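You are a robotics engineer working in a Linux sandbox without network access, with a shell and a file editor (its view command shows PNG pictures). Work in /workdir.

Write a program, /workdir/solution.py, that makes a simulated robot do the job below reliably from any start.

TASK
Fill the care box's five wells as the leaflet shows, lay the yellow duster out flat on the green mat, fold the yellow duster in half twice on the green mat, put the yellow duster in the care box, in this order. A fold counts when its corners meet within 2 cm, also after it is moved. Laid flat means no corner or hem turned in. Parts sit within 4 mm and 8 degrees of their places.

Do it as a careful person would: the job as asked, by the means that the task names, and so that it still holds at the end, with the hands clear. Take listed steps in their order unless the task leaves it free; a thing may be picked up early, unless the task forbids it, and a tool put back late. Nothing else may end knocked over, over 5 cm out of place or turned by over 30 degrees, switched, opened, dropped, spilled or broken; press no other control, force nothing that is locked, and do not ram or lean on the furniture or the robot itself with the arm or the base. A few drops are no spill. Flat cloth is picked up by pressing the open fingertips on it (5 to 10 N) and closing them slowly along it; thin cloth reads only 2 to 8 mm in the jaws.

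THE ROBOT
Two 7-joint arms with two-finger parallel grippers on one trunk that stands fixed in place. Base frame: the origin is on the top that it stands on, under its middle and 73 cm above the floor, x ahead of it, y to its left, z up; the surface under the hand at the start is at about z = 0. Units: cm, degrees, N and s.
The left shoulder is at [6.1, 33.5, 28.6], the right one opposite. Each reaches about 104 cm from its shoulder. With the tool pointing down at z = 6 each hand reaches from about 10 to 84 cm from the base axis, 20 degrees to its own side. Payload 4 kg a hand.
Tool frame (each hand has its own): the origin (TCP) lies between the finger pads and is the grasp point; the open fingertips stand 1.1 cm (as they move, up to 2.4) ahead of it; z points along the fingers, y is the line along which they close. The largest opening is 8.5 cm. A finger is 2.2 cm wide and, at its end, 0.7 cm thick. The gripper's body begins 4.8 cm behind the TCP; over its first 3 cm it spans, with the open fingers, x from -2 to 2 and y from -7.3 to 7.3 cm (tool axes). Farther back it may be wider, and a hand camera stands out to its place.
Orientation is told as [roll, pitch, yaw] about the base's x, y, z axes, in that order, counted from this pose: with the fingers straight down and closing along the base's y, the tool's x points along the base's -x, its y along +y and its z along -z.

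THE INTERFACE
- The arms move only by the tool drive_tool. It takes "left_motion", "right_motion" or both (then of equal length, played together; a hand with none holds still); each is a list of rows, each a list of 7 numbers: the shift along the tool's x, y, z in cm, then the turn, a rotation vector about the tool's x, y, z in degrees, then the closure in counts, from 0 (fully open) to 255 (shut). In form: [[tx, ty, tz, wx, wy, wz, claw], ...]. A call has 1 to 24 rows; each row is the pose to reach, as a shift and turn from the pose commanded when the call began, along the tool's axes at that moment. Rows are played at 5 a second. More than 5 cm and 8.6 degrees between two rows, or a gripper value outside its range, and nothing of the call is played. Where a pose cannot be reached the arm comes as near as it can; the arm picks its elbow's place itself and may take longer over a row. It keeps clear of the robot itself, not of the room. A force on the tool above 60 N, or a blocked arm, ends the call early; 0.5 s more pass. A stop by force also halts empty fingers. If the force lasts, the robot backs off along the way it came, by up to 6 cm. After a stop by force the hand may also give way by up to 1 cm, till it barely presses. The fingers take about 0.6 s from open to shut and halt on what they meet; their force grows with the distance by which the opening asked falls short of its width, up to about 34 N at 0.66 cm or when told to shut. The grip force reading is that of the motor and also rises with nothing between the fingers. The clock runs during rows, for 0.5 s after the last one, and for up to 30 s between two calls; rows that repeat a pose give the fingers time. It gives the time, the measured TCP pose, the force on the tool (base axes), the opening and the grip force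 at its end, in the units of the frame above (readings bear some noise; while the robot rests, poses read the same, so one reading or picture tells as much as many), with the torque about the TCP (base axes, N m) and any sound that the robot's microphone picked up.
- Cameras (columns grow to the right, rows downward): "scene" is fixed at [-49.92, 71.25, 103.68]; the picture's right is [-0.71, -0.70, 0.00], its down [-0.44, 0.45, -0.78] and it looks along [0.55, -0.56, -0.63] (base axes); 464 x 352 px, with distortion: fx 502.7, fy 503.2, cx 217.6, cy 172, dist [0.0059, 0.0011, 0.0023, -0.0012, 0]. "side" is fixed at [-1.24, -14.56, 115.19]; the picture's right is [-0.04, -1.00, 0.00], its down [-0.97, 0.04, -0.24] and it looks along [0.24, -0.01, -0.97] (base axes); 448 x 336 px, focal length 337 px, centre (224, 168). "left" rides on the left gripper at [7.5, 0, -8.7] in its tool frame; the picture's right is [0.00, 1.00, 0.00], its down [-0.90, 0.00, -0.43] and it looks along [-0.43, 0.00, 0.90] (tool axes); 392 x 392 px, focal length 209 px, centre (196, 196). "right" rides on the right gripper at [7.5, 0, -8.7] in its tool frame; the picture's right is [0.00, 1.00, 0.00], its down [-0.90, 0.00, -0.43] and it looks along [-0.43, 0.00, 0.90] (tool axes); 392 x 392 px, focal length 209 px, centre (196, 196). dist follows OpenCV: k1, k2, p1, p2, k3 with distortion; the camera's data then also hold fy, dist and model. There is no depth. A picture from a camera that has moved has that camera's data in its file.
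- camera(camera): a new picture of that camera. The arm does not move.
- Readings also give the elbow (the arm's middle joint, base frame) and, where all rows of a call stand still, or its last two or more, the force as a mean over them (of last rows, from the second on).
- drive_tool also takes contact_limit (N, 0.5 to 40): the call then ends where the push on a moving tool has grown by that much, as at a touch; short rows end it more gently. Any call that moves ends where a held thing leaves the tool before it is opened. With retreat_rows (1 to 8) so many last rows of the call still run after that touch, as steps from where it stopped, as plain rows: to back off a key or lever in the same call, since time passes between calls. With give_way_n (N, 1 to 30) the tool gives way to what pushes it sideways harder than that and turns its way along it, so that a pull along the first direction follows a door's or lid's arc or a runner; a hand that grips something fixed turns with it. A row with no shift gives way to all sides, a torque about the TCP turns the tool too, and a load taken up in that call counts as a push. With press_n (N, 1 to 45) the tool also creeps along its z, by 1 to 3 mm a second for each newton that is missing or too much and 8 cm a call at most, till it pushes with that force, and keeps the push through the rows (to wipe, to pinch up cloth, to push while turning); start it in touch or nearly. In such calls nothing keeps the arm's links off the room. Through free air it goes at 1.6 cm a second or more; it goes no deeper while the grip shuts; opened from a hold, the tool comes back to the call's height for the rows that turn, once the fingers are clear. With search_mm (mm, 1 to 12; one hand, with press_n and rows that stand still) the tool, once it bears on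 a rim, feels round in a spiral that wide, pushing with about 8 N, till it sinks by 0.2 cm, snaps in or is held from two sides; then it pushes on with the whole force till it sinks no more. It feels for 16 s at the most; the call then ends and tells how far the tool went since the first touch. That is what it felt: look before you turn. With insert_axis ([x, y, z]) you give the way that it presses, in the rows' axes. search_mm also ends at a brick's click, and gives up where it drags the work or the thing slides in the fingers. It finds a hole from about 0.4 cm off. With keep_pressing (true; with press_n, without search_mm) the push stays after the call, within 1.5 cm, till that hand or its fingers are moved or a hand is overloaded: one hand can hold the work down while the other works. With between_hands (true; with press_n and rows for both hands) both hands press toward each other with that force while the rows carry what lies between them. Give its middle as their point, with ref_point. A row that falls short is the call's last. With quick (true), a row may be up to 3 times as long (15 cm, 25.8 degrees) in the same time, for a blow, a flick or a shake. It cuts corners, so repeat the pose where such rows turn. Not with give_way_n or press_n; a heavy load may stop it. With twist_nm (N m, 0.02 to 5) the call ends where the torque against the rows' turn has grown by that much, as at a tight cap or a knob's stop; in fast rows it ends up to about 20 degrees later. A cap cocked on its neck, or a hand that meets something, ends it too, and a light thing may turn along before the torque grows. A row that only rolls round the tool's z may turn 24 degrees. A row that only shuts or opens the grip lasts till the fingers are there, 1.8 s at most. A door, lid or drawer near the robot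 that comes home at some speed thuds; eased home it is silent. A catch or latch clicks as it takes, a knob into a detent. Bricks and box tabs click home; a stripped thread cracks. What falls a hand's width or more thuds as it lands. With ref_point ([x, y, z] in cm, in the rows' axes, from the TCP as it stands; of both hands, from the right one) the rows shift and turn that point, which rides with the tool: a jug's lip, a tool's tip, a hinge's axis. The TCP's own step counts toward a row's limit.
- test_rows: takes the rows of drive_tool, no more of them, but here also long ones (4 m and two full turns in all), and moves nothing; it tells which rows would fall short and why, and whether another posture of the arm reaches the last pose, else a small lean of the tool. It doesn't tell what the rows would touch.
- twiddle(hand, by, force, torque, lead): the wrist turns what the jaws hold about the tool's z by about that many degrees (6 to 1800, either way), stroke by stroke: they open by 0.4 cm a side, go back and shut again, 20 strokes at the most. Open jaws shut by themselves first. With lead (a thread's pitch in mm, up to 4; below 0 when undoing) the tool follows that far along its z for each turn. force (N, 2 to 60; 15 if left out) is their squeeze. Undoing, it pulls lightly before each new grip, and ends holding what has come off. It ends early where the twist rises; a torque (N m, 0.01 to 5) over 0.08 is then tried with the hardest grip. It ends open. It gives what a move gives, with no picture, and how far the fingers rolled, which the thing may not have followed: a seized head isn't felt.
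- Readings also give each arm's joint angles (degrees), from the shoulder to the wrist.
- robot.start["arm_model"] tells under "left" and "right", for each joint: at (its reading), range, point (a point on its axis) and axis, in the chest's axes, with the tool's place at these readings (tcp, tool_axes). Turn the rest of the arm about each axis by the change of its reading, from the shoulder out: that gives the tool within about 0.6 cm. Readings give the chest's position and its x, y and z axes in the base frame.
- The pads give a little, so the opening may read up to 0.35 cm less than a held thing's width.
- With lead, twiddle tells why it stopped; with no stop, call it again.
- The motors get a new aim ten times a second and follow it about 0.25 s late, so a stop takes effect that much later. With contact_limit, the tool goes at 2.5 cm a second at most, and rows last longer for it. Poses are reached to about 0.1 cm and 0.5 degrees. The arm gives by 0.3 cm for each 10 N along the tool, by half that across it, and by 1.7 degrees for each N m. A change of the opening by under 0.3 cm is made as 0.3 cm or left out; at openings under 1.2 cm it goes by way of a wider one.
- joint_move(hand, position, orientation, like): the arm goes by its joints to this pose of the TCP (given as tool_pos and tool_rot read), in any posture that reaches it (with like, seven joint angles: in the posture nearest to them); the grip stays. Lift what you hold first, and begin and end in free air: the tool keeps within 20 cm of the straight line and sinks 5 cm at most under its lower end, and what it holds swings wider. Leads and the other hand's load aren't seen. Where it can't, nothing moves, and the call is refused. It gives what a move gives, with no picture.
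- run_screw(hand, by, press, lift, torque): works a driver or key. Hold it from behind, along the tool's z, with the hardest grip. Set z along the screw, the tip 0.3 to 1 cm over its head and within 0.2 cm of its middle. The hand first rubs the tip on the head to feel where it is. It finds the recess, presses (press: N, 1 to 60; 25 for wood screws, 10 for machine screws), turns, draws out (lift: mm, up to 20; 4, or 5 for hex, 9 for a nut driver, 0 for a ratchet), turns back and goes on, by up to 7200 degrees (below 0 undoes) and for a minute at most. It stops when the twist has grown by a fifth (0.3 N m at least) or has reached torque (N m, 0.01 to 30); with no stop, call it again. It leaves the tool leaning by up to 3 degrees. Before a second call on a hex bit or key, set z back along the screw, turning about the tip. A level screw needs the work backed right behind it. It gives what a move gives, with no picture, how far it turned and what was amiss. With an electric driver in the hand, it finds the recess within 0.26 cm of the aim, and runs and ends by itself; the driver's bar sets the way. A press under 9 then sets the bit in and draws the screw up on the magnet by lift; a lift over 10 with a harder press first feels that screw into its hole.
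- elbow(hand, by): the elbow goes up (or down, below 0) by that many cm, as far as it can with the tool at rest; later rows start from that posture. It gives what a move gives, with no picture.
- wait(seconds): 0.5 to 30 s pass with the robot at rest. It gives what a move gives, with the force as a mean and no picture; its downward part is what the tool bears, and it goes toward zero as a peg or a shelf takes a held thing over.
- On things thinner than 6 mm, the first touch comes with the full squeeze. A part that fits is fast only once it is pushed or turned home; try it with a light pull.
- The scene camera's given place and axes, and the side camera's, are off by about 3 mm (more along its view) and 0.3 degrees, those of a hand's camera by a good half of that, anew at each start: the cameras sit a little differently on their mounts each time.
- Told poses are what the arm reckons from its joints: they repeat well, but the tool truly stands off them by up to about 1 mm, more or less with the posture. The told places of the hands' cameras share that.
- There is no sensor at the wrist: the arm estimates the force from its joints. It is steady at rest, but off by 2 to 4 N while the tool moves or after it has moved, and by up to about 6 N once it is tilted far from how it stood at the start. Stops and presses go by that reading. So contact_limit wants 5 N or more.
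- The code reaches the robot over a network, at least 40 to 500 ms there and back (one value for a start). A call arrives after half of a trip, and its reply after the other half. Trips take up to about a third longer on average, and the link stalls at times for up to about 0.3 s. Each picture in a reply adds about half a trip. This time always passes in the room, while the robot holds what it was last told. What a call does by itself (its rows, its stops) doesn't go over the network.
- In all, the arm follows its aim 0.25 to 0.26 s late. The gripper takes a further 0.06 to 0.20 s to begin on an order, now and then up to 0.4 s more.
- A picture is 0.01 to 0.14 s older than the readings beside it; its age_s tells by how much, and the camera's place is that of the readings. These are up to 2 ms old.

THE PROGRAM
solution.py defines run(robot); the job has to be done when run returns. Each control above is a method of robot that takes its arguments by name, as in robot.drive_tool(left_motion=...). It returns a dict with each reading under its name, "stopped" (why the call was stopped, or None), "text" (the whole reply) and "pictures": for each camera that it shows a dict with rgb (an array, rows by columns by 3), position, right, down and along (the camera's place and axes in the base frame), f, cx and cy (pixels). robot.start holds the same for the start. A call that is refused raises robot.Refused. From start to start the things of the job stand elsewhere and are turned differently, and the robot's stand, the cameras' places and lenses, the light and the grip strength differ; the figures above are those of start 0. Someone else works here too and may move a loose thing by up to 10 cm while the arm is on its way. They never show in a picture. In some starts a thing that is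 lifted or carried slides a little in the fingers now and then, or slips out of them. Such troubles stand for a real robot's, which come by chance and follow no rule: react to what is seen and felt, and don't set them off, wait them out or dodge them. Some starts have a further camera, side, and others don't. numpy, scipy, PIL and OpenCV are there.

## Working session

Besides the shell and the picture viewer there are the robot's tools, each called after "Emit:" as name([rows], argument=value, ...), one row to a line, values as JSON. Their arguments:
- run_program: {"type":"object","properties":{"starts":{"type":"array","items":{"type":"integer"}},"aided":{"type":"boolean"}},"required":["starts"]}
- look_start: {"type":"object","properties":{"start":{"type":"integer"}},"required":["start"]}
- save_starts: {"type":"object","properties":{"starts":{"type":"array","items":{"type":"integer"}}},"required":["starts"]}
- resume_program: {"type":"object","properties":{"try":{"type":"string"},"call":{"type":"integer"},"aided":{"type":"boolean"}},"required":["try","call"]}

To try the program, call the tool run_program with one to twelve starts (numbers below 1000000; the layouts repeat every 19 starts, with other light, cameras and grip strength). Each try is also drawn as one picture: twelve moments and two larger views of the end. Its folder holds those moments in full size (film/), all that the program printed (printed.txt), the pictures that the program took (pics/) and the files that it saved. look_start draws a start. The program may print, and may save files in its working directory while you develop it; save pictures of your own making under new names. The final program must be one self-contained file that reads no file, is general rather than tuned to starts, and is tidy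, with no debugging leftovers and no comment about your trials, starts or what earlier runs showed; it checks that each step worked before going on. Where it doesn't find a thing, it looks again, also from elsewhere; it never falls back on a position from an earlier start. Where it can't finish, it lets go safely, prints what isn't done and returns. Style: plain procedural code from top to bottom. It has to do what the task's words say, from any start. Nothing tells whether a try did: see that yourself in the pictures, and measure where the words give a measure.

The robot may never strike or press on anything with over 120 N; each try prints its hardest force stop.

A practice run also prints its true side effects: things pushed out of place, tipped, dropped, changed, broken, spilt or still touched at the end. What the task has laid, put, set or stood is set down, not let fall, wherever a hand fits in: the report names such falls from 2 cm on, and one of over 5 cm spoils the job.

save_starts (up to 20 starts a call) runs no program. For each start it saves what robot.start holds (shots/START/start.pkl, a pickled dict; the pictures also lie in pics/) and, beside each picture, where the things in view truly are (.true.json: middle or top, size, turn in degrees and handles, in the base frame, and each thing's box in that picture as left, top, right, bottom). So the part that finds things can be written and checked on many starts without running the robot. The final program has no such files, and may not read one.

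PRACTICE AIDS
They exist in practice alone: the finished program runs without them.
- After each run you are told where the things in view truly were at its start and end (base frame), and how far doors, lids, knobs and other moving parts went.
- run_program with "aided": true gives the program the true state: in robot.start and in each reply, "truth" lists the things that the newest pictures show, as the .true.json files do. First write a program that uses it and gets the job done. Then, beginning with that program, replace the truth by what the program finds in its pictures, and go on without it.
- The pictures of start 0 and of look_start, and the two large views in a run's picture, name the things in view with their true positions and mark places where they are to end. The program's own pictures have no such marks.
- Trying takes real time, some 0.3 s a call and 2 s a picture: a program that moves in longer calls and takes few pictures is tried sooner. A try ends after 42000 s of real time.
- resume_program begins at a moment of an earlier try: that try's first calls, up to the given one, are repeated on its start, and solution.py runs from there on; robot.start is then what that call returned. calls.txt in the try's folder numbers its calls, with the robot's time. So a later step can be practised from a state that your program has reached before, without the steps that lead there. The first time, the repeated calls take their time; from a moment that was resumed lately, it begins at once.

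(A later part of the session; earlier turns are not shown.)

```bash
cd /workdir; cat s/cloth.py; cat s/x3.py; cat s/debug.py
```

```text
# ---------------------------------------------------------------- seeing the duster

SIDE = 31.2                                 # of the duster
NEAREST = 15.0                              # hanging cloth is clear of the robot's feet from here on
ONE_LAYER = (0.1, 0.3)                      # what the jaws read on it
CELL, PACE = 0.2, 0.25                      # grain of a top view; step along an outline


def on_mat(x, y, z=0):
    return S['mat'][0] + turn(UP, S['mat'][1]) @ [x, y, z]


def yellow(rgb):
    r, g, b = np.moveaxis(blur(rgb, 0.8), -1, 0)
    excess = (r + g) / 2 - b
    purity = excess / (r + 10)
    core = (purity > 0.45) & (g > 0.65 * r) & (g < 1.05 * r) & (excess > 40)
    if core.sum() < 50:
        return core
    return (r > 0.97 * g) & (g > 0.65 * r) & ((excess > 0.5 * np.median(excess[core])) | (purity > 0.42) & (excess > 25))


def trace(pic, centre, z=0.4):
    """The duster in a picture: its outline counterclockwise, how creased it looks along that, and whether all is in view."""
    steps = np.arange(-44, 44, CELL)
    places = np.stack(np.meshgrid(centre[0] + steps, centre[1] + steps, [z], indexing='ij'), axis=-1)[:, :, 0]
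    uv = project(pic, places)
    rgb, shown = sample(pic['rgb'].astype(np.float32), uv), sample(pic['open'], uv) > 0.9
    mask = cv2.morphologyEx((yellow(rgb) & shown).astype(np.uint8), cv2.MORPH_CLOSE, np.ones((3, 3)))
    loop = max(cv2.findContours(mask, cv2.RETR_EXTERNAL, cv2.CHAIN_APPROX_NONE)[0], key=cv2.contourArea, default=None)
    if loop is None or cv2.contourArea(loop) * CELL ** 2 < 60:
        return None
    inner = cv2.erode(cv2.drawContours(np.zeros_like(mask), [loop], 0, 1, -1), np.ones((5, 5))).astype(np.float32)

    def local_mean(image, cm):
        return blur(image * inner, cm / CELL) / (blur(inner, cm / CELL) + 1e-6)

    tone = np.log(rgb + 25)
    creases = local_mean(sum(np.abs(local_mean(t, 0.3) - local_mean(t, 1.2)) for t in (tone[..., 1], tone[..., 2])), 2)
    cells = tuple(loop[::-1, 0, ::-1].T)
    line = ndimage.gaussian_filter1d(np.column_stack([places[cells], creases[cells]]), 1.5, axis=0, mode='wrap')
    line = line if area(line) > 0 else line[::-1]
    run = np.cumsum(np.linalg.norm((line - np.roll(line, 1, 0))[:, :2], axis=1))
    line = np.stack([np.interp(np.arange(0, run[-1], PACE), run, column, period=run[-1]) for column in line.T], axis=1)
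    return dict(outline=line[:, :3] * [1, 1, 0], creases=line[:, 3], whole=cv2.erode(shown * np.uint8(1), np.ones((5, 5)))[cells].all())


def area(outline):
    return float(np.sum(outline[:, 0] * np.roll(outline[:, 1], -1) - outline[:, 1] * np.roll(outline[:, 0], -1)) / 2)


def bends(outline, near, far):
    """At each point of an outline: the inner angle between the stretches near to far cm either way, and its middle heading."""
    back, on = (np.roll(outline, s * int(far / PACE), 0) - np.roll(outline, s * int(near / PACE), 0) for s in (1, -1))
    angle = np.degrees(np.arctan2(np.cross(on, back)[:, 2], (on * back).sum(axis=1))) % 360
    return angle, np.degrees(np.arctan2(on[:, 1], on[:, 0])) + angle / 2


def tips(outline):
    angle = bends(outline, 0, 2)[0]
    return np.flatnonzero((angle == ndimage.minimum_filter1d(angle, 21, mode='wrap')) & (angle < 145))


def rectangle(outline):
    """The least rectangle round an outline: its middle, its yaw, its depth along that and its width."""
    yaw = (cv2.minAreaRect(outline[:, :2].astype(np.float32))[2] + 45) % 90 - 45
    local = outline @ turn(UP, yaw)
    return turn(UP, yaw) @ (local.max(axis=0) + local.min(axis=0)) / 2, yaw, *np.ptp(local, axis=0)[:2]


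def corner_cuts(outline):
    """How far the outline stays from each corner of its rectangle: far left, near left, near right, far right."""
    return np.linalg.norm(frame(*rectangle(outline), 0, 99)[:, None] - outline, axis=2).min(axis=1)


def stand_by():
    """Takes the right hand off the mat."""
    travel('right', leaning('right', at([24, S['mat'][0][1] - 36], 24), 0))


def look_at_duster(centre, height=52, tag='look'):
    """The whole duster from above. Looks from other places till it is in view."""
    stand_by()
    elsewhere = [on_mat(-4, 26), on_mat(0, 0), on_mat(-14, -14), on_mat(10, 24), on_mat(-16, 40)]
    for attempt in range(7):
        pose = eye_pose('left', at(centre, height), 0, 8)
        shape = pose and travel('left', pose) and trace(picture('left', tag), centre)
        if shape and (shape['whole'] or attempt > 2):
            du(tag); log('area %.0f' % area(shape['outline']), 'rect', *rectangle(shape['outline']), corner_cuts(shape['outline']))  #D
            for hand in HANDS:
                straighten(hand)
            return shape
        log('LOOK AGAIN', centre, bool(pose), bool(shape))  #D
        centre = rectangle(shape['outline'])[0] if shape else elsewhere[attempt % len(elsewhere)]
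    raise Failed('the duster is nowhere to be seen')


# ---------------------------------------------------------------- holding cloth

def at_tips(tip, R):
    """The pose in which the lowest edge of the fingertips is at the height of tip."""
    return tip - TIP * R[:, 2] + 1.1 * abs(R[2, 0]) * UP, R


def leaning(hand, tip, yaw, away=ORIGIN):
    """A pose for the fingertips, the wrist leaning by the vector away (degrees) and along the arm as its reach needs."""
    base = Rot.from_rotvec(np.cross(UP, away), degrees=True).as_matrix() @ downward(yaw)
    side, best = np.cross(tip - SHOULDER[hand], UP), (-np.inf, None)
    for angle in sorted(range(-44, 70, 2), key=abs):
        pose = at_tips(tip, turn(side, angle) @ base)
        best = max(best, (slack(hand, *pose), pose), key=lambda b: b[0])
        if best[0] > 1:
            break
    return best[1]


def limbs(hand, p, R):
    """Balls (x, y, z, radius) that cover a hand, its camera and its forearm."""
    local = np.array([[0, 1.6, 0, 1.6], [0, -1.6, 0, 1.6], [0, 3.5, -5.5, 2.8], [0, -3.5, -5.5, 2.8], [7.5, 0, -10.5, 3.4],
                      *([0, 0, -z, 4.4] for z in (10, 15, 20, 25, WRIST))])
    q = np.radians(posture(hand, p, R)[0])
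    wrist = p - WRIST * R[:, 2]
    elbow = SHOULDER[hand] + UPPER_ARM * (np.sin(q[1]) * way(heading(wrist - SHOULDER[hand])) + np.cos(q[1]) * UP)
    return np.vstack([np.column_stack([p + local[:, :3] @ R.T, local[:, 3]]), np.linspace([*wrist, 4.6], [*elbow, 5], 6)[1:]])


def hold_poses(hand, grip, keys):
    """A hand's poses for keys (middle, spin, widening) of a pair of hands; grip is its (offset from their middle, yaw)."""
    offset, yaw = grip
    span, poses = 2 * np.linalg.norm(offset), []
    for middle, spin, more in keys:
        out = turn(UP, spin) @ offset * 2 / max(span, 1)
        away = out * np.clip(1.5 * (25 - span - more), 0, 20)
        poses.append(leaning(hand, middle + out * (span + more) / 2, yaw + spin, away))
    return poses


def pinch_choices(hand, spot, middle, keys, points):
    """The ways for a hand to pinch at a spot (place, closing line, strictness) and to follow keys, as (cost, pose, yaw, balls)."""
    place, closing, strictness = spot
    choices = []
    for yaw in closing + 90 + np.arange(0, 360, 15):
        cost = strictness * abs(wrap(2 * (yaw - closing - 90))) / 2
        later = hold_poses(hand, (at(place - middle, 0), yaw), keys) if cost < 100 else None
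        if later is None or any(slack(hand, *pose) < 0 or clearance(*pose, 4, points) < 0.5 for pose in later):
            continue
        rolls = [posture(hand, *pose)[0][6] for pose in later]
        for tilt in (0, 8, -8, 16, -16, 24, -24, 32, -32, 40):
            p, R = at_tips(place, downward(yaw, tilt))
            roll = np.array([posture(hand, p, R)[0][6]] + rolls)
            if (min(slack(hand, p + z * UP, R) for z in (0, 7)) >= 0 and np.abs(np.diff(roll)).max(initial=0) < 170
                    and clearance(p, R, 5, points) > 0.5):
                strain = abs(tilt) + 0.04 * np.abs(roll).max() + 0.5 * max(0, np.abs(roll).max() - 130)
                choices.append((cost + strain, (p, R), yaw, [limbs(hand, *pose) for pose in [(p, R)] + later]))
    return sorted(choices, key=lambda choice: choice[0])[:70]


def plan_pinch(spots, keys=()):
    """The cheapest (cost, poses, grips) for one hand or both to pinch at spots and to follow keys clear of each other."""
    middle, points = np.mean([spot[0] for spot in spots.values()], axis=0), obstacles()
    choices = [pinch_choices(hand, spot, middle, keys, points) for hand, spot in spots.items()]
    if not all(choices):
        return np.inf, None, None
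    costs = np.array([choice[0] for choice in choices[0]])
    if len(choices) == 2:
        a, b = (np.array([choice[3] for choice in c]) for c in choices)
        room = np.array([(np.linalg.norm(balls[:, :, None, :3] - b[:, :, None, :, :3], axis=-1)
                          - balls[:, :, None, 3] - b[:, :, None, :, 3]).min(axis=(1, 2, 3)) for balls in a])
        costs = costs[:, None] + [choice[0] for choice in choices[1]] + np.where(room < 2, np.inf, 8 * np.maximum(0, 5 - room))
    best = {hand: c[k] for hand, c, k in zip(spots, choices, np.unravel_index(np.argmin(costs), costs.shape))}
    return (costs.min(), {hand: choice[1] for hand, choice in best.items()},
            {hand: (at(spots[hand][0] - middle, 0), choice[2]) for hand, choice in best.items()})


def reach_down(poses, gap):
    """Sets the fingertips of the hands just above the cloth. Returns whether they got there."""
    for hand, (p, R) in poses.items():
        if not travel(hand, (p + 7 * UP, R), 16 if hand == 'right' else 12):
            return False
    return move({hand: [(p + 0.3 * UP, R, claw(gap))] for hand, (p, R) in poses.items()}, step=2.5)


def holds_cloth(hand):
    return reading(hand, 'finger_gap') > 0.1


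def pinch(hands, gap, force, shift=ORIGIN):
    """Presses the open fingertips on the cloth and shuts them along it. Returns whether all hands hold some."""
    for wait in (3, 0, 0):
        shares = [0] * wait + list(np.linspace(0, 1, 7)[1:]) + [1]
        closures = [claw(gap * (1 - f)) for f in shares[:-2]] + [SHUT] * 2
        if play({hand: [(S['aim'][hand][0] + f * gap * shift, S['aim'][hand][1], c) for f, c in zip(shares, closures)]
                 for hand in hands}, press_n=force):
            break
        gap = max(reading(hand, 'finger_gap') for hand in hands)
    pinched = [reading(hand, 'finger_gap') for hand in hands]  #D
    play({hand: [(measured(hand)[0] + z * UP, S['aim'][hand][1], SHUT) for z in (0.2, 0.2, 0.7, 1.4, 2.2)] for hand in hands})
    log('pinched', pinched, [reading(hand, 'finger_gap') for hand in hands])  #D
    return all(holds_cloth(hand) for hand in hands)


def release(hands, gap=4.5):
    stay(hands, [claw(gap)] * 7, [0, 0, 0, 1, 3, 6, 10])


def take_cloth(poses, centre, gap, force, layers=(0.1, 9)):
    """Pinches the cloth in each hand. A hand whose jaws read outside layers tries again. Returns whether all hold some."""
    if not reach_down(poses, gap):
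        return False
    pinch(list(poses), gap, force)
    for hand, (p, R) in poses.items():
        for attempt in (1, 2, 3):
            bite = reading(hand, 'finger_gap')
            if layers[0] < bite < (layers[1] if attempt < 3 else 9):
                break
            inward, opening, push = (0.6, gap + 0.4 * attempt, force + 2) if bite < layers[0] + 0.01 else (-0.6, 2.6, force - 2)
            p = p + inward * way(heading(centre - p))
            stay([hand], [claw(opening)] * 3, [-0.8, -0.8, 0.5])
            move({hand: [(p + 0.3 * UP, R)]}, step=1)
            pinch([hand], opening, push)
    if all(holds_cloth(hand) for hand in poses):
        return True
    release(list(poses))
    return False


def swing(grips, keys, step=4.5, **options):
    """Takes the hands that hold the cloth through keys (middle, spin, widening). Returns whether they got through."""
    fine = [keys[0]]
    for a, b in zip(keys, keys[1:]):
        count = int(np.ceil(max(np.linalg.norm(b[0] - a[0]) / 9, abs(b[1] - a[1]) / 20, abs(b[2] - a[2]) / 6, 0.1)))
        fine += [[u + (v - u) * (k + 1) / count for u, v in zip(a, b)] for k in range(count)]
    return move({hand: hold_poses(hand, grip, fine) for hand, grip in grips.items()}, step=step, **options)


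def lift_way(start, top, spin):
    """Keys from the table up to top, turning by spin on the way."""
    return [(at(start, 8), 0, 0), (at(0.7 * start + 0.3 * top, 0.75 * top[2]), 0.3 * spin, 0),
            (at(0.3 * start + 0.7 * top, top[2] + 1), 0.7 * spin, 0), (top, spin, 0)]


def lay_way(end, toward, length, run):
    """Places through which the top of a hanging cloth goes, so that its lower hem trails and it comes to lie straight."""
    return [at(end - s * way(toward), z) for s, z in ((run, length + 2.5), (run - 7, length - 2), (4, 2.6), (0, 1.1))]


def lay(grips, places, spin, more=0):
    """Draws the hanging cloth down onto the table, also if a hand loses it on the way."""
    keys = [(place, spin, more) for place in places]
    if not swing(grips, keys[1:], step=3.2):
        swing(grips, keys[-2:], step=3.2)


# ---------------------------------------------------------------- spreading the duster

def tip_spot(outline, index):
    """A place for a pinch just inside a point of the outline, and the heading inward there."""
    angle, inward = (values[index] for values in bends(outline, 0.75, 4))
    depth = np.clip(1.7 / np.sin(np.radians(min(angle, 180)) / 2), 1.9, 3)
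    return at(outline[index] + depth * way(inward), 0.3), inward


def thin_ends(shape):
    """Points of the outline that stand out and look like one layer; the best first."""
    outline = shape['outline']
    merit = np.linalg.norm(outline - outline.mean(axis=0), axis=1) - 200 * shape['creases']
    merit -= [max([0] + [9 - dist(point, place) for place in S['held']]) for point in outline]
    peaks = np.flatnonzero(merit == ndimage.maximum_filter1d(merit, 41, mode='wrap'))
    near = [min(tips(outline), key=lambda k: dist(outline[k], outline[peak]), default=peak) for peak in peaks]
    return [k if dist(outline[k], outline[peak]) < 3 else peak
            for _, k, peak in sorted(zip(-merit[peaks], near, peaks))]


def drag_out(shape, index):
    """Hangs the duster from one point and trails it across the mat, so that a corner comes last. Returns whether it did."""
    place, inward = tip_spot(shape['outline'], index)
    places = [on_mat(2, y, z) for y, z in ((33, 45), (25, 41), (14, 32), (-11, 3), (-14, 1.2))]
    cost, poses, grips = plan_pinch({'left': (place, inward + 90, 0.3)}, [(places[0], 0, 0), (places[-1], 0, 0)])
    log('DRAG', place, 'cost %.0f' % cost, grips and round(wrap(grips['left'][1])))  #D
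    if cost == np.inf or not take_cloth(poses, shape['outline'].mean(axis=0), 3.2, 6, ONE_LAYER):
        return False
    swing(grips, lift_way(place, places[0], 0), hold=1)
    lay(grips, places, 0)
    release(['left'])
    S.update(held=[places[-1]], trail=90, repeats=0)
    return True


def hem_pairs(shape):
    """Stretches (cost, from, to) of the outline that may be a hem, with a corner at one end at least; the likeliest first."""
    outline, count, ends = shape['outline'], len(shape['outline']), tips(shape['outline'])
    doubt = 100 * shape['creases'] + 10
    doubt[ends] += np.minimum(0.3 * np.abs(bends(outline, 0, 2)[0][ends] - 100), 9) - 10
    depth = outline @ way(S['trail'])
    doubt[ends] -= 4 * (depth[ends] > depth.max() - 3)
    pairs = set()
    for a in ends:
        for sense in (1, -1):
            options = []
            for steps in range(int(14 / PACE), min(int(40 / PACE), count // 2)):
                run = (a + sense * np.arange(steps + 1)) % count
                b, chord = run[-1], outline[run[-1]] - outline[a]
                span = np.linalg.norm(chord)
                if 15 < span < 33.5 and (b in ends or steps % 6 == 0):
                    bulge = sense * np.cross(outline[run] - outline[a], chord / span)[:, 2]
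                    held = sum(any(dist(outline[k], place) < 7 for place in S['held']) for k in (a, b))
                    parallel = abs(chord @ way(S['trail'])) < 0.5 * span
                    cost = (doubt[a] + doubt[b] + 0.5 * min(doubt[a], doubt[b]) + 3 * bulge.max() - 3 * bulge.min()
                            + max(0, 30.5 - span) + (0, 0, 12)[held] + 5 * S['repeats'] * parallel * (span < 29.5))
                    options.append((round(cost, 1), *(a, b)[::sense]))
            pairs.update(sorted(options)[:1])
    return sorted(pairs)


def plan_lay(shape, a, b):
    """How both hands take a stretch of the outline and lay the duster out behind it, the stretch leading."""
    outline = shape['outline']
    out = heading(outline[b] - outline[a]) - 90
    spots = []
    for k in (a, b):
        place, inward = tip_spot(outline, k)
        if area(outline) > 0.55 * SIDE ** 2:
            spots.append((place - 0.35 * way(out), out, 0.8))
        else:
            spots.append((place, inward + 90 * (k in tips(outline)), 0.3))
    span = dist(spots[0][0], spots[1][0])
    length = float(np.hypot(27.7, max(0, 27 - span)))
    plans = []
    for toward, (right, left) in ((0, spots), (180, spots[::-1])):
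        spin = wrap(toward - out)
        x = max(on_mat(13.5, 0)[0], NEAREST + length + 9) if toward == 0 else max(on_mat(-13.5, 0)[0], NEAREST + 6)
        places = lay_way(at([x, on_mat(0, max(span, 24) / 2 - 13)[1]], 0), toward, length, length + 9)
        if abs(spin) < 125:
            cost, poses, grips = plan_pinch({'left': left, 'right': right}, [(places[0], spin, 0), (places[-1], spin, 0)])
            plans.append(dict(cost=cost + 0.1 * abs(spin), poses=poses, grips=grips, spin=spin, places=places, span=span,
                              start=(left[0] + right[0]) / 2, toward=toward))
    return min(plans, key=lambda plan: plan['cost'])


def lay_out(shape):
    """Lifts the duster by its likeliest hem, draws that taut and lays the rest out behind it. Returns whether it did."""
    pairs = hem_pairs(shape)[:3]
    log('pairs', [(float(c), shape['outline'][a][:2].round().tolist(), shape['outline'][b][:2].round().tolist()) for c, a, b in pairs])  #D
    plans = [(cost, plan_lay(shape, a, b)) for cost, a, b in pairs if cost < pairs[0][0] + 15]
    cost, plan = min(((cost + 0.08 * plan['cost'], plan) for cost, plan in plans), key=lambda p: p[0], default=(np.inf, None))
    if cost == np.inf:
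        return False
    grips, places, spin = plan['grips'], plan['places'], plan['spin']
    log('TURN', *(plan['start'] + g[0] for g in grips.values()), 'span %.1f spin %.0f to %d cost %.0f' % (plan['span'], spin, plan['toward'], plan['cost']), *[(round(wrap(g[1])), round(np.degrees(np.arcsin(plan['poses'][h][1][2, 0])))) for h, g in grips.items()])  #D
    layers = ONE_LAYER if area(shape['outline']) < 0.55 * SIDE ** 2 else (0.1, 9)
    if not take_cloth(plan['poses'], shape['outline'].mean(axis=0), 3.1, 6, layers):
        return False
    swing(grips, lift_way(plan['start'], places[0], spin), hold=2)
    more = draw_taut(grips, places[0], spin, plan['span']) if plan['span'] < 26.8 else 0.2
    if S.get('shake'): shake(grips)  #D
    du('hang')  #D
    lay(grips, [place + more / 2 * way(90) for place in places], spin, more)
    du('laid')  #D
    release(HANDS)
    S.update(held=[measured(hand)[0] for hand in HANDS], trail=plan['toward'] + 180,
             repeats=(S['repeats'] if abs(spin) < 40 else 0) + 1)
    return True


def shake(grips):  #D
    stay(list(grips), [SHUT] * 9, [6, 6, 0, 0, 6, 6, 0, 0, 0], quick=True)  #D


def draw_taut(grips, top, spin, span):
    """Moves the left hand away from the right one till the cloth pulls on that. Returns by how much."""
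    most, rest = 33 - span, reading('right', 'wrist_force')[1]
    p, R = measured('left')
    for _ in range(3):
        done = swing({'left': grips['left']}, [(top + most / 2 * way(90), spin, most)], step=0.5, contact_limit=5)
        pull = reading('right', 'wrist_force')[1] - rest
        log('pull %.1f' % pull, measured('left')[0], [reading(h, 'finger_gap') for h in HANDS])  #D
        if done or pull > 1.3 or not all(holds_cloth(hand) for hand in HANDS):
            break
    after = measured('left')
    more = (after[0] + TIP * after[1][:, 2] - p - TIP * R[:, 2])[1]
    log('taut %.1f -> %.1f' % (span, span + more))  #D
    return more - 0.8


def stretch(ends):
    """Sets a shut hand on the cloth inside each of two points and strokes outward over them."""
    outs = {'left': unit(ends[0] - ends[1]), 'right': unit(ends[1] - ends[0])}
    spots = {hand: (at(end + 1.5 * outs[hand], 0.4), heading(outs[hand]) + 90, 0.05) for hand, end in zip(HANDS, ends)}
    cost, poses, _ = plan_pinch(spots)
    log('GRIPS', *ends, 'cost %.0f' % cost)  #D
    starts = poses and {hand: (p - 4.5 * outs[hand], R) for hand, (p, R) in poses.items()}
    if starts and reach_down(starts, 0):
        play({hand: [(S['aim'][hand][0] + s * outs[hand], R, SHUT) for s in [0] * 4 + list(np.arange(0.5, 4.6, 0.5))]
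              for hand, (p, R) in starts.items()}, press_n=5)
        shows(HANDS, 'wiped'); du('wiped')  #D
        stay(HANDS, [SHUT] * 3, [1, 4, 8])


def corners(outline):
    """The points of an outline nearest to its rectangle's corners: far left, near left, near right, far right."""
    return outline[np.linalg.norm(frame(*rectangle(outline), 0, 99)[:, None] - outline, axis=2).argmin(axis=1)]


def is_flat(outline):
    return min(rectangle(outline)[2:]) > 30.5 and corner_cuts(outline).max() < 1.3 and area(outline) > 955


def spread():
    """Lays the duster out flat on the mat. Returns its outline."""
    shape = look_at_duster(on_mat(-8, 33), 46, 'heap')
    S.update(held=[], trail=90, repeats=0)
    stalls = strokes = 0
    for n in range(S.get('most', 16)):
        outline = shape['outline']
        if is_flat(outline):
            return outline
        share = area(outline) / SIDE ** 2
        if share > 0.87 and strokes < 2:
            far_left, near_left, near_right, far_right = corners(outline)
            stretch((near_left, far_right) if strokes else (far_left, near_right))
            strokes += 1
        else:
            if share < 0.45 and stalls % 4 == 0 or not lay_out(shape):
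                ends = thin_ends(shape)
                if n == 0 and S.get('side') and shape['creases'][ends[0]] > 0.036:  #D
                    ends = [int(np.argmin(outline[:, 1] + 0.5 * np.abs(outline[:, 0] - outline[:, 0].mean())))] + ends  #D
                any(drag_out(shape, index) for index in ends[:2])
            stalls, strokes = stalls + 1 if share < 0.45 else 1, 0
        shape = look_at_duster(on_mat(2, 5) if len(S['held']) == 1 else on_mat(0, 0), tag='op%d' % n)
    raise Failed('the duster does not come to lie flat')


def run(robot):
    begin(robot)
    key = int(round(robot.start['right_tool_pos'][0] * 100))
    try:
        first_look()
        for hand, y in (('right', -25), ('left', 15)):
            pose = eye_pose(hand, np.array([31, y, 46]), 0)
            if not repose(hand, pose):
                park(other(hand))
                repose(hand, pose)
        S.update(shake=key % 3 == 0, side=key % 4 < 2, most=9)
        log('KEY', key % 4, S['shake'], S['mat'])
        spread()
        log('RESULT flat')
    except Failed as e:
        log('FAILED', e); print('FAILED', e)
import pickle, time
np.set_printoptions(precision=2, suppress=True, linewidth=200)
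T0 = time.time(); S.update(calls=0, n=0, truth={})
def log(*a):
    with open('log.txt', 'a') as f:
        print('[%5.1f|%4.0f|%d]' % (S['last']['clock'], time.time() - T0, S['calls']), *a, file=f)
def said(r):
    return [l for l in r['text'].split('\n') if not l.startswith(('left_', 'right_', 'chest', 'clock', 'truth'))]
def keep(r, cam, tag):
    S['calls'] += 1; S['n'] += 1
    for t in r.get('truth') or []: S['truth'][t['name'] + (' top' if 'top' in t else '')] = t
    pickle.dump({'pic': r['pictures'][cam], 'truth': r.get('truth'), 'read': {k: v for k, v in S['last'].items() if k not in ('pictures', 'truth', 'text')}}, open('p%02d_%s.pkl' % (S['n'], tag or cam), 'wb'))
def show(h, tag=''):
    r = S['last']
    log(tag, h, r[h + '_tool_pos'], 'F', r[h + '_wrist_force'], 'gap', r[h + '_finger_gap'], 'gf', r[h + '_grip_force'], 'q', np.round(r[h + '_joint angles']).astype(int))
def shows(hands, tag=''):
    for h in hands: show(h, tag)
def true(name):
    for t in S['last'].get('truth') or []: S['truth'][t['name'] + (' top' if 'top' in t else '')] = t
    return S['truth'].get(name)
def du(tag=''):
    t = true('yellow duster')
    if t: log(tag, 'duster', t['own_corners'], t['top_z'], t['lies_open'])
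NAMES = {'jar': 'beeswax jar', 'bottle': 'oak oil bottle', 'green pot': 'green touch-up pot', 'blue pot': 'blue touch-up pot', 'cork': 'cork block'}
def told(name):
    t = true(NAMES[name])
    log('found', name, S['parts'][name], t and (t['centre'], t['yaw'], t['tilt']), np.round(S['fit'][:2], 2))
```

```bash
cd /workdir; cat s/parts.py; cat s/x2.py
```

```text
# ---------------------------------------------------------------- planning a part's move

def body(name, middle, axes):
    return middle + SKINS[name, 0.8][0] @ axes.T


def obstacles(but=None):
    """Points on what a hand must keep off: the robot's feet and mast, the box, the leaflet and the other parts."""
    points = [ring(ORIGIN, 4.8, z) for z in (2, 5)] + [frame([-2.5, 0], 0, 17.5, 5, z) for z in (8, 11)]
    points += [ring([-0.3 * z, 0], 2.5, 10 + z, 8) for z in range(0, 50, 3)]
    points += [ring(s, 6.0, z, 24) for s in SHOULDER.values() for z in range(2, 36, 2)]
    centre, yaw = S['box']
    points += [frame(centre, yaw, BOX_LENGTH - d, BOX_WIDTH - d, BOX_RIM, 0.5) for d in (0, 2 * BOX_WALL)]
    points += [frame(centre + WELL_ROW * way(yaw), yaw, INSERT_WIDTH, BOX_WIDTH - 2, WELL_TOP)]
    points += [body(name, pose[:3], part_axes(pose)[0])[::2] for name, pose in S['parts'].items() if name != but]
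    return np.vstack(points + [leaflet()])


def leaflet():
    return in_box([[15 + 0.35 * z, y, z] for y in range(-26, 17, 3) for z in range(3, 28, 3)])


def in_box(points):
    centre, yaw = S['box']
    return centre + np.asarray(points, float) @ turn(UP, yaw).T


def well_mouth(index):
    return in_box([WELL_ROW, (*WELLS, SLOT)[index][0], WELL_TOP])


def clearance(p, R, gap, points):
    """Least distance from the points and the table to the fingers, the gripper, its camera and the wrist."""
    q = (points[np.linalg.norm(points - p + 12 * R[:, 2], axis=1) < 24] - p) @ R
    q[:, 1] = np.abs(q[:, 1])
    tip = np.interp(gap, [4, 8.5], [TIP, 1.1])
    boxes = np.array([[-1.1, gap / 2, tip - 3.8, 1.1, gap / 2 + 0.75, tip],
                      [-1.4, gap / 2, -4.8, 1.4, gap / 2 + 2.6, tip - 3.4],
                      [-2, 0, -9, 2, 7.3, -4.8], [-4.2, 0, -WRIST, 4.2, 4.6, -7.8], [0, 0, -14, 10.5, 3, -7.2]])
    outside = np.maximum(boxes[:, None, :3] - q, q - boxes[:, None, 3:])
    apart = np.linalg.norm(np.maximum(outside, 0), axis=2) + np.minimum(outside.max(axis=2), 0)
    above_table = p[2] + np.minimum(boxes[2:, :3] * R[2], boxes[2:, 3:] * R[2]).sum(axis=1).min() - 0.6
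    return float(np.min(apart - [[0], [0.2], [0.5], [1], [1]], initial=min(5, above_table)))


def hand_cost(hand, p, R, gap, points, need):
    """What speaks against going straight down to a pose; infinite if the hand cannot."""
    reach = min(slack(hand, p + z * UP, R) for z in (0, 12))
    room = min(clearance(p + z * UP, R, gap, points) for z in (0, 3, 9)) if reach >= 0 else -1
    if room < need:
        return np.inf
    wrist = p - WRIST * R[:, 2]
    crossing = max(0, 32 - dist(wrist, SHOULDER[other(hand)]))
    return 4 * max(0, 3 - reach) + 15 * max(0, need + 1 - room) + 0.04 * abs(posture(hand, p, R)[0][6]) + 2 * crossing


def stands(name, pose):
    up = part_axes(pose)[0, 2, 2]
    return (abs(up) if name == 'cork' else up) > 0.97


def grips(name, pose, tilt):
    """Tool poses that grip a part as it stands or lies, each with the width that the jaws span."""
    size, A = PARTS[name]['size'], part_axes(pose)[0]
    on_end = abs(A[2, 2]) > 0.97
    if name == 'cork':
        lines = [(heading(A[:, k]) + s, size[k]) for k in (0, 1) for s in (90, -90) if abs(A[2, k]) < 0.5]
    else:
        lines = [(pose[3] + a, size[0]) for a in range(0, 360, 15 if on_end else 180)]
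    if abs(A[2, 2]) < 0.2 and size[2] < 7.5:
        lines += [(pose[3] + a, size[2]) for a in (90, -90)]
    below = 1.15 * np.cos(np.radians(tilt)) + 1.1 * abs(np.sin(np.radians(tilt)))
    found = []
    for yaw, width in lines:
        if on_end:
            pad = pose[:3] + (PARTS[name]['bare'] + below - size[2] / 2) * UP
        else:
            pad = pose[:3] + 0.5 * A[:, 2] * (name != 'cork' and abs(way(yaw) @ A[:, 2]) > 0.1)
            pad[2] = max(pad[2] - 0.2, floor_under(pad[None])[0] + 0.35 + below)
        found.append((pad - (TIP - 1.15) * downward(yaw, tilt)[:, 2], downward(yaw, tilt), width))
    return found


def staging_spot():
    return at(S['mat'][0], MAT_TOP) - turn(UP, S['mat'][1]) @ [6, 11, 0]


def raising_costs(name, points):
    """For a part that lies on the mat with its top toward each heading: what speaks against gripping it to stand it up."""
    p = staging_spot() + 2.8 * UP
    costs = np.array([min(hand_cost(hand, p, downward(a + 180, 50), 6, points, 0.3) for hand in HANDS)
                      for a in range(0, 360, 15)])
    costs = np.minimum(costs, np.roll(costs, 12)) if name == 'cork' else costs
    return np.maximum(costs, np.maximum(np.roll(costs, 1), np.roll(costs, -1)) / 2)


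def best_put(hand, name, hold, goal, points, raising=None):
    """The cheapest (cost, pose) in which a hand sets a held part down: in a well, or standing or lying on the mat."""
    offset, relative, width = hold
    upright = np.degrees(np.arctan2(relative[0, 2], -relative[2, 2]))
    upright = wrap(2 * upright) / 2 if name == 'cork' else upright
    if abs(relative[1, 2]) > 0.5:
        tilts = (0,) if goal == 'lie' else ()
    else:
        tilts = (wrap(upright + 90), wrap(upright - 90)) if goal == 'lie' else (upright,)
    foot = at(well_mouth(goal), BOX_WALL) if isinstance(goal, int) else staging_spot()
    best = (np.inf, None)
    for tilt in (t for t in tilts if abs(t) < 61):
        for yaw in range(0, 360, 15):
            R = downward(S['box'][1] + yaw, tilt)
            A = R @ relative
            askance = abs(A[:, 0] @ way(S['box'][1] + 90)) * (name == 'cork')
            if isinstance(goal, int) and askance > 0.1:
                continue
            cost = 0.5 * abs(tilt) + 0.3 * max(0, -tilt)
            cost += raising[round(heading(A[:, 2]) / 15) % 24] if goal == 'lie' else 6 * askance
            p = foot + half_height(name, A[None])[0] * UP - R @ offset
            if cost < best[0]:
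                best = min(best, (cost + hand_cost(hand, p, R, width + 0.9, points, 0.1), (p, R)), key=lambda b: b[0])
    return best


def plan_moves(name, index, spare, need):
    """Ways to bring a part into its well, or a step nearer to that by way of the mat; the best first."""
    pose, points = S['parts'][name], obstacles(name)
    A, upright = part_axes(pose)[0], stands(name, pose)
    goals = {index: 0, 'stand': 30} if upright else {'stand': 0, 'lie': 60}
    raising = None if upright else raising_costs(name, points)
    plans = []
    for tilt in (0, 10, -10, 20, -20, 30, -30, 40, -40, 50, -50, 60):
        if upright and len(plans) > 5 and 0.7 * abs(tilt) > sorted(plan['cost'] for plan in plans)[2]:
            break
        for hand in HANDS:
            takes = [(hand_cost(hand, p, R, min(width + spare, 8.5), points, need), p, R, width)
                     for p, R, width in grips(name, pose, tilt)]
            for cost, p, R, width in sorted(takes, key=lambda take: take[0])[:2 if len(takes) > 6 else 6]:
                hold = ((pose[:3] - p) @ R, R.T @ A, width)
                for goal, detour in goals.items() if cost < np.inf else ():
                    more, put = best_put(hand, name, hold, goal, points, raising)
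                    if more < np.inf:
                        plans.append(dict(cost=cost + more + detour + 0.2 * abs(tilt), hand=hand, tilt=tilt, goal=goal,
                                          take=(p, R), put=put, hold=hold, gap=min(width + spare, 8.5)))
                    if more < 20 and cost < 20:
                        break
    return sorted(plans, key=lambda plan: plan['cost'])


def carry_way(name, plan, lead):
    """Waypoints for the loaded hand, as low as is clear of everything; lead is the arm's way to the part."""
    hand, (offset, relative, width) = plan['hand'], plan['hold']
    points = obstacles(name)
    tree, load = spatial.cKDTree(points), body(name, offset, relative)[::3]
    choices = sorted(((rise, bow) for rise in np.arange(2.5, 15, 1.25) for bow in (0, 6, -6, 12, -12, 20, -20)),
                     key=lambda c: c[0] + 0.2 * abs(c[1]))
    refusals = 0
    for rise, bow in choices:
        z = max(plan['take'][0][2], plan['put'][0][2]) + rise
        ends = raised(plan['take'], z), raised(plan['put'], z)
        for p, R in route(hand, *ends, bow, 24)[::-1]:
            carried = p + load @ R.T
            if (carried[:, 2].min() < 1.5 or tree.query(carried, distance_upper_bound=1.3)[0].min() < 1.3
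                    or slack(hand, p, R) < -1 or clearance(p, R, width, points) < 0.8):
                break
        else:
            path = [ends[0]] + route(hand, *ends, bow)
            if reachable(hand, lead + path + [plan['put']]):
                return path
            refusals += 1
            if refusals == 4:
                break
    return None


def hover(hand, pose):
    """Goes by the joints to a place well above a pose. Returns whether the arm did."""
    return any(repose(hand, raised(pose, z)) for z in (26, 22, 18))


def choose_move(name, index):
    """The best plan for a part that the arm can follow, with the other hand parked. Where it has no way, it goes by its joints."""
    for by_joints, spare, need in ((False, 2.2, 0.3), (True, 2.2, 0.3), (False, 1.0, -0.4), (True, 1.0, -0.4)):
        failures = {hand: 0 for hand in HANDS}
        for plan in plan_moves(name, index, spare, need):
            hand = plan['hand']
            if failures[hand] < 4:
                park(other(hand))
                if by_joints:
                    move({hand: [raised(S['aim'][hand], 26)]})
                    lead = hover(hand, plan['take']) and reachable(hand, [plan['take']]) and [plan['take']]
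                else:
                    lead = free_way(hand, plan['take'])
                plan['way'] = lead and carry_way(name, plan, lead)
                log('PLAN', name, hand, plan['goal'], 'cost %.0f tilt %d w %.1f' % (plan['cost'], plan['tilt'], plan['hold'][2]), plan['take'][0], round(lean_and_yaw(plan['take'][1])[1]), round(lean_and_yaw(plan['put'][1])[1]), by_joints, bool(lead), plan['way'] and plan['way'][4][0])  #D
                if plan['way'] or lead and by_joints:
                    return plan
                failures[hand] += 1
    return None


# ---------------------------------------------------------------- looking round

def view(hand, eye, yaw=0):
    """A picture from a hand's camera at about eye, or None if the arm does not get there."""
    pose = eye_pose(hand, eye, yaw)
    if pose is None:
        return None
    if dist(S['aim'][other(hand)][0], pose[0]) < 36:
        park(other(hand))
    return picture(hand, 'view') if travel(hand, pose) else None


def views_of(place, height):
    """Pictures of a place from several sides, one at a time."""
    for side, yaw in ((0, 0), (12, 30), (-12, -30), (0, -70), (0, 70)):
        eye = np.array([max(place[0] + 8, 24), place[1] + side, height])
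        for hand in sorted(HANDS, key=lambda h: abs(dist(eye, SHOULDER[h]) - 45)):
            pic = view(hand, eye, yaw)
            if pic:
                yield pic
                break


def search_part(name, place):
    """Looks for a part round a place, then all over the table, and notes where it and the loose ones near it are."""
    box = S['box'][0]
    for centre, height in ((place, 32), (box - [22, 0, 0], 44), (box - [22, -30, 0], 44), (box - [8, 24, 0], 44)):
        pics = []
        for pic in views_of(centre, height):
            pics.append(pic)
            pose = find_part(name, pics) if len(pics) > 1 else None
            if pose is not None:
                S['parts'][name] = pose
                told(name)  #D
                for near in set(S['parts']) - S['seated'] - {name}:
                    pose = find_part(near, pics, S['parts'][near], 9, 0.45)
                    S['parts'][near] = S['parts'][near] if pose is None else pose
                return
            if len(pics) == 3:
                break
    raise Failed(f'the {name} is nowhere to be seen')


def first_look():
    """Finds the mat and the box. Returns the pictures."""
    pics = []
    for x, shift in ((36, 0), (30, 14), (42, -14)):
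        move({h: [(np.array([x, measured(h)[0][1] + shift, 40.0]), S['aim'][h][1])] for h in HANDS}, hold=1)
        pics += [picture(hand, 'first') for hand in HANDS]
        S['mat'], S['box'] = find_mat(pics), find_box(pics)
        if S['mat'] and S['box']:
            return pics
    raise Failed('the mat or the box is nowhere to be seen')


def read_leaflet():
    """The well for each part, in the order of work. The sizes tell all but the two pots, whose order the leaflet shows."""
    for eye in ([0, -18, 30], [-2, -10, 30], [2, -20, 27]):
        R = downward(S['box'][1] + 180, -15)
        move({'right': [(in_box(eye) - R @ EYE, R)]}, hold=1)
        pic = picture('right', 'leaflet')
        sheet = cover(pic, in_box([[15 + 0.35 * z, y, z] for y in (-25, 0) for z in (1, 25)])) & (pic['open'] > 0)
        tone = pic['tone']
        paper = np.median(tone[sheet & (tone[..., 1] >= np.percentile(tone[sheet][:, 1], 70))], axis=0)
        red, blue = ((tone - paper) @ np.float32(tint) for tint in ([1, -1, 0], [0, -1, 1]))
        spots = [blur(sheet * shade, 3) for shade in (-red - np.abs(blue), np.minimum(blue, -2 * red))]
        (_, green, _, at_green), (_, slate, _, at_blue) = (cv2.minMaxLoc(spot) for spot in spots)
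        apart = np.subtract(at_green, at_blue)
        log('leaflet', green, slate, at_green, at_blue)  #D
        if min(green, slate) > 0.04 and 2 * abs(apart[1]) < abs(apart[0]) < 60:
            pots = ('green pot', 'blue pot')[::1 if apart[0] * (pic['right'] @ way(S['box'][1] + 90)) > 0 else -1]
            return {'jar': 1, 'bottle': 0, pots[0]: 2, pots[1]: 3, 'cork': 4}
    raise Failed('the leaflet cannot be read')


def survey(pics):
    """Brings both arms to their working posture and finds the parts."""
    move({'right': [(at(S['aim']['right'][0] - [10, 0, 0], 38), downward(180))]})
    for hand, y in (('right', -25), ('left', 15)):
        pose = eye_pose(hand, np.array([31, y, 46]), 0)
        if not repose(hand, pose):
            park(other(hand))
            repose(hand, pose)
        pics.append(picture(hand, 'survey'))
    poses = {name: find_part(name, pics) for name in PARTS}
    S['parts'] = {name: pose for name, pose in poses.items() if pose is not None}
    for name in S['parts']: told(name)  #D
    for name in set(PARTS) - set(S['parts']):
        search_part(name, in_box([-22, -8, 0]))


# ---------------------------------------------------------------- filling the wells

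def take_part(name, plan):
    """Checks from close by that the part is where planned, and grips it. Returns whether the hand holds it."""
    hand, (p, R), width = plan['hand'], plan['take'], plan['hold'][2]
    was = S['parts'][name]
    travel(hand, raised(plan['take'], was[2] + half_height(name, part_axes(was))[0] + 5))
    stay([hand], [0])
    pic = picture(hand, 'over_' + name[:3])
    pose = find_part(name, [pic], was, 13, 0.4)
    if pose is None or abs(wrap(pose[4] - was[4])) > 35:
        log('NOT THERE', name, was, pose)  #D
        search_part(name, was)
        return False
    if was[4] % 90:
        pose = climb(lambda guesses: rate(name, [pic], guesses)[0], was, [0.4, 0.4, 0, 5, 0, 0], 3)[0]
    S['parts'][name] = pose
    told(name)  #D
    p, R, spanned = min(grips(name, pose, plan['tilt']), key=lambda grip: np.linalg.norm(grip[1] - R))
    if dist(pose, was) > 0.9 or spanned != width or np.linalg.norm(R - plan['take'][1]) > 0.35:
        log('MOVED', name, was, pose)  #D
        return False
    plan['take'], plan['hold'] = (p, R), ((pose[:3] - p) @ R, R.T @ part_axes(pose)[0], width)
    settle(hand, (at(p, S['aim'][hand][0][2]), R, claw(plan['gap'])))
    if move({hand: [(p, R)]}, step=0.5, contact_limit=10):
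        stay([hand], [claw(width + 0.8), SHUT, SHUT])
        show(hand, 'gripped')  #D
        if abs(reading(hand, 'finger_gap') - width) < 0.5:
            return True
    let_go(hand, plan['gap'])
    return False


def let_go(hand, gap):
    stay([hand], [claw(gap)] * 6, [0, 0, 1.5, 4, 7, 10])


def holds_part(hand, width):
    return reading(hand, 'finger_gap') > width - 0.7


def set_down(hand, pose, width):
    p, R = pose
    move({hand: [(p + 1.5 * UP, R)]}, step=2.5, hold=1)
    move({hand: [(p - 0.8 * UP, R)]}, step=0.25, contact_limit=6)
    show(hand, 'staged')  #D
    let_go(hand, width + 1.6)


def set_on_mat(name, plan):
    (p, R), (offset, relative, width) = plan['put'], plan['hold']
    set_down(plan['hand'], plan['put'], width)
    A = R @ relative
    tilt = 90 * round(np.degrees(np.arccos(np.clip(A[2, 2], -1, 1))) / 90)
    if tilt == 90:
        angles = [heading(A[:, 2]), 90, 90 * (name == 'cork' and abs(A[2, 1]) > 0.7)]
    else:
        angles = [heading(A[:, 0]) * (name == 'cork'), 0, 0]
    S['parts'][name] = resting(name, np.array([[*(p + R @ offset), *angles]]))[0]


def refit_box(pic, hidden=False):
    """Notes the box's place from a close picture. Returns its pose (x, y, yaw, rise), or None if it is not there."""
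    for name in S['seated']:
        pose = S['parts'][name]
        hidden = hidden | cover(pic, body(name, pose[:3], 1.1 * part_axes(pose)[0]))
    box, contrast = fit_box(pic, [*S['box'][0][:2], S['box'][1]], 0.5, hidden)
    log('box', box, 'contrast %.2f' % contrast, (true('care box') or {}).get('centre'))  #D
    if contrast < 0.35:
        return None
    S['box'] = at(box, 0), float(box[2])
    return box


def seat(name, index):
    return np.array([*at(well_mouth(index), BOX_WALL + PARTS[name]['size'][2] / 2), S['box'][1], 0, 0])


def aim_at_well(name, plan):
    """The pose that sets the held part's foot in its well's mouth, from one picture of both; None if the box has gone."""
    hand, (offset, relative, width) = plan['hand'], plan['hold']
    p, R = measured(hand)
    pic = picture(hand, 'held_' + name[:3])
    box = refit_box(pic, cover(pic, p + body(name, offset, 1.15 * relative) @ R.T))
    if box is None:
        return None
    middle, A = fit_held(name, pic, p + R @ offset + box[3] * UP, R @ relative, R)
    axis = A[:, 2] * np.sign(A[2, 2])
    foot = (middle - axis * PARTS[name]['size'][2] / 2 - p) @ R
    log('held', S['guess'])  #D
    if axis[2] < np.cos(np.radians(2.5)):
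        R = turn(np.cross(axis, UP), np.degrees(np.arccos(axis[2]))) @ R
    if name == 'cork':
        R = turn(UP, wrap(2 * (box[2] - heading(A[:, 0]))) / 2) @ R
    return well_mouth(plan['goal']) + box[3] * UP - R @ foot, R


def insert(name, plan):
    """Lowers a held part into its well, feeling round for the mouth if it meets the rim. Returns whether it is in."""
    hand, (p, R), width = plan['hand'], plan['put'], plan['hold'][2]
    depth = WELL_TOP - BOX_WALL
    probes = 0.15 * np.array([i * way(0) + j * way(60) for i in range(-4, 5) for j in range(-2, 3)])
    probes = probes[np.argsort(np.linalg.norm(probes * [1, 1.6, 0], axis=1))]
    for height, tries in ((4, 9), (2.5, 9), (5, 23)):
        settle(hand, (p + (depth + height) * UP, R))
        target = holds_part(hand, width) and aim_at_well(name, plan)
        if not target:
            return False
        mouth, R = target
        p = mouth - depth * UP
        for probe in probes[:tries] @ turn(UP, lean_and_yaw(R)[1]).T:
            settle(hand, (mouth + probe + 0.8 * UP, R), step=1.5)
            t = true(NAMES[name]); log('probe', probe, t and np.array(t['centre']) - true('care box')['centre'] - [WELL_ROW, (*WELLS, SLOT)[plan['goal']][0], 0])  #D
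            move({hand: [(p + probe - 0.5 * UP, R)]}, step=0.25, contact_limit=6)
            sunk = mouth[2] - measured(hand)[0][2]
            log('sunk %.2f' % sunk, reading(hand, 'wrist_force'))  #D
            if not holds_part(hand, width):
                return False
            if sunk > 1.2:
                return True
            stay([hand], [SHUT], [0.6])
    return False


def move_part(name, index):
    """One grip's worth of bringing a part to its well."""
    plan = choose_move(name, index)
    if plan is None:
        search_part(name, S['parts'][name])
        plan = choose_move(name, index)
    if plan is None:
        raise Failed(f'no hand can take the {name} where it is')
    hand, width = plan['hand'], plan['hold'][2]
    if not take_part(name, plan):
        return
    if plan['way']:
        move({hand: [raised(S['aim'][hand], plan['way'][0][0][2])] + plan['way'][1:]}, step=2.5)
    else:
        move({hand: [raised(S['aim'][hand], 26)]}, step=2.5)
        if not hover(hand, plan['put']):
            return set_down(hand, plan['take'], width)
    if holds_part(hand, width) and plan['goal'] == index and insert(name, plan):
        let_go(hand, width + 0.9)
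        S['parts'][name] = seat(name, index)
        S['seated'].add(name)
    elif not holds_part(hand, width):
        log('LOST', name)  #D
        place = measured(hand)[0]
        let_go(hand, 8.5)
        search_part(name, place)
    elif plan['goal'] == index:
        put_back(name, plan)
    else:
        set_on_mat(name, plan)


def put_back(name, plan):
    """Stands a part that would not go in on the mat, and finds the box anew."""
    hand = plan['hand']
    plan['take'], plan['put'] = S['aim'][hand], best_put(hand, name, plan['hold'], 'stand', obstacles(name))[1]
    move({hand: [raised(plan['take'], 20)] + route(hand, raised(plan['take'], 20), raised(plan['put'], 20))}, step=2.5)
    set_on_mat(name, plan)
    for pic in views_of(S['box'][0] - [8, 0, 0], 44):
        box = find_box([pic])
        if box:
            S['box'] = box
            return
    raise Failed('the box is nowhere to be seen')


def unseated(wells):
    """The parts that no picture shows standing in their wells."""
    doubtful = set(wells)
    for count, pic in enumerate(views_of(in_box([WELL_ROW + 4, 0, 0]), 32)):
        refit_box(pic)
        for name in list(doubtful):
            gain, seen = rate(name, [pic], seat(name, wells[name]) + np.outer([0, 2.2], np.eye(6)[2]))
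            log('seat', name, gain, seen)  #D
            if gain[0] > max(2 + 0.2 * seen[0], 0.9 * gain[1]):
                doubtful.remove(name)
        if not doubtful or count == 2:
            break
    return doubtful


def fill_wells():
    pics = first_look()
    wells = read_leaflet()
    survey(pics)
    for _ in range(2):
        for name, index in wells.items():
            for _ in range(12):
                if name not in S['seated']:
                    move_part(name, index)
            if name not in S['seated']:
                raise Failed(f'the {name} does not go into its well')
        S['seated'] -= unseated(wells)
        if len(S['seated']) == len(wells):
            return
        for name in set(wells) - S['seated']:
            search_part(name, S['parts'][name])
    raise Failed('a part does not stay in its well')


def run(robot):
    begin(robot)
    try:
        fill_wells()
        log('DONE')
    except Failed as e:
        log('FAILED', e); print('FAILED', e)
```

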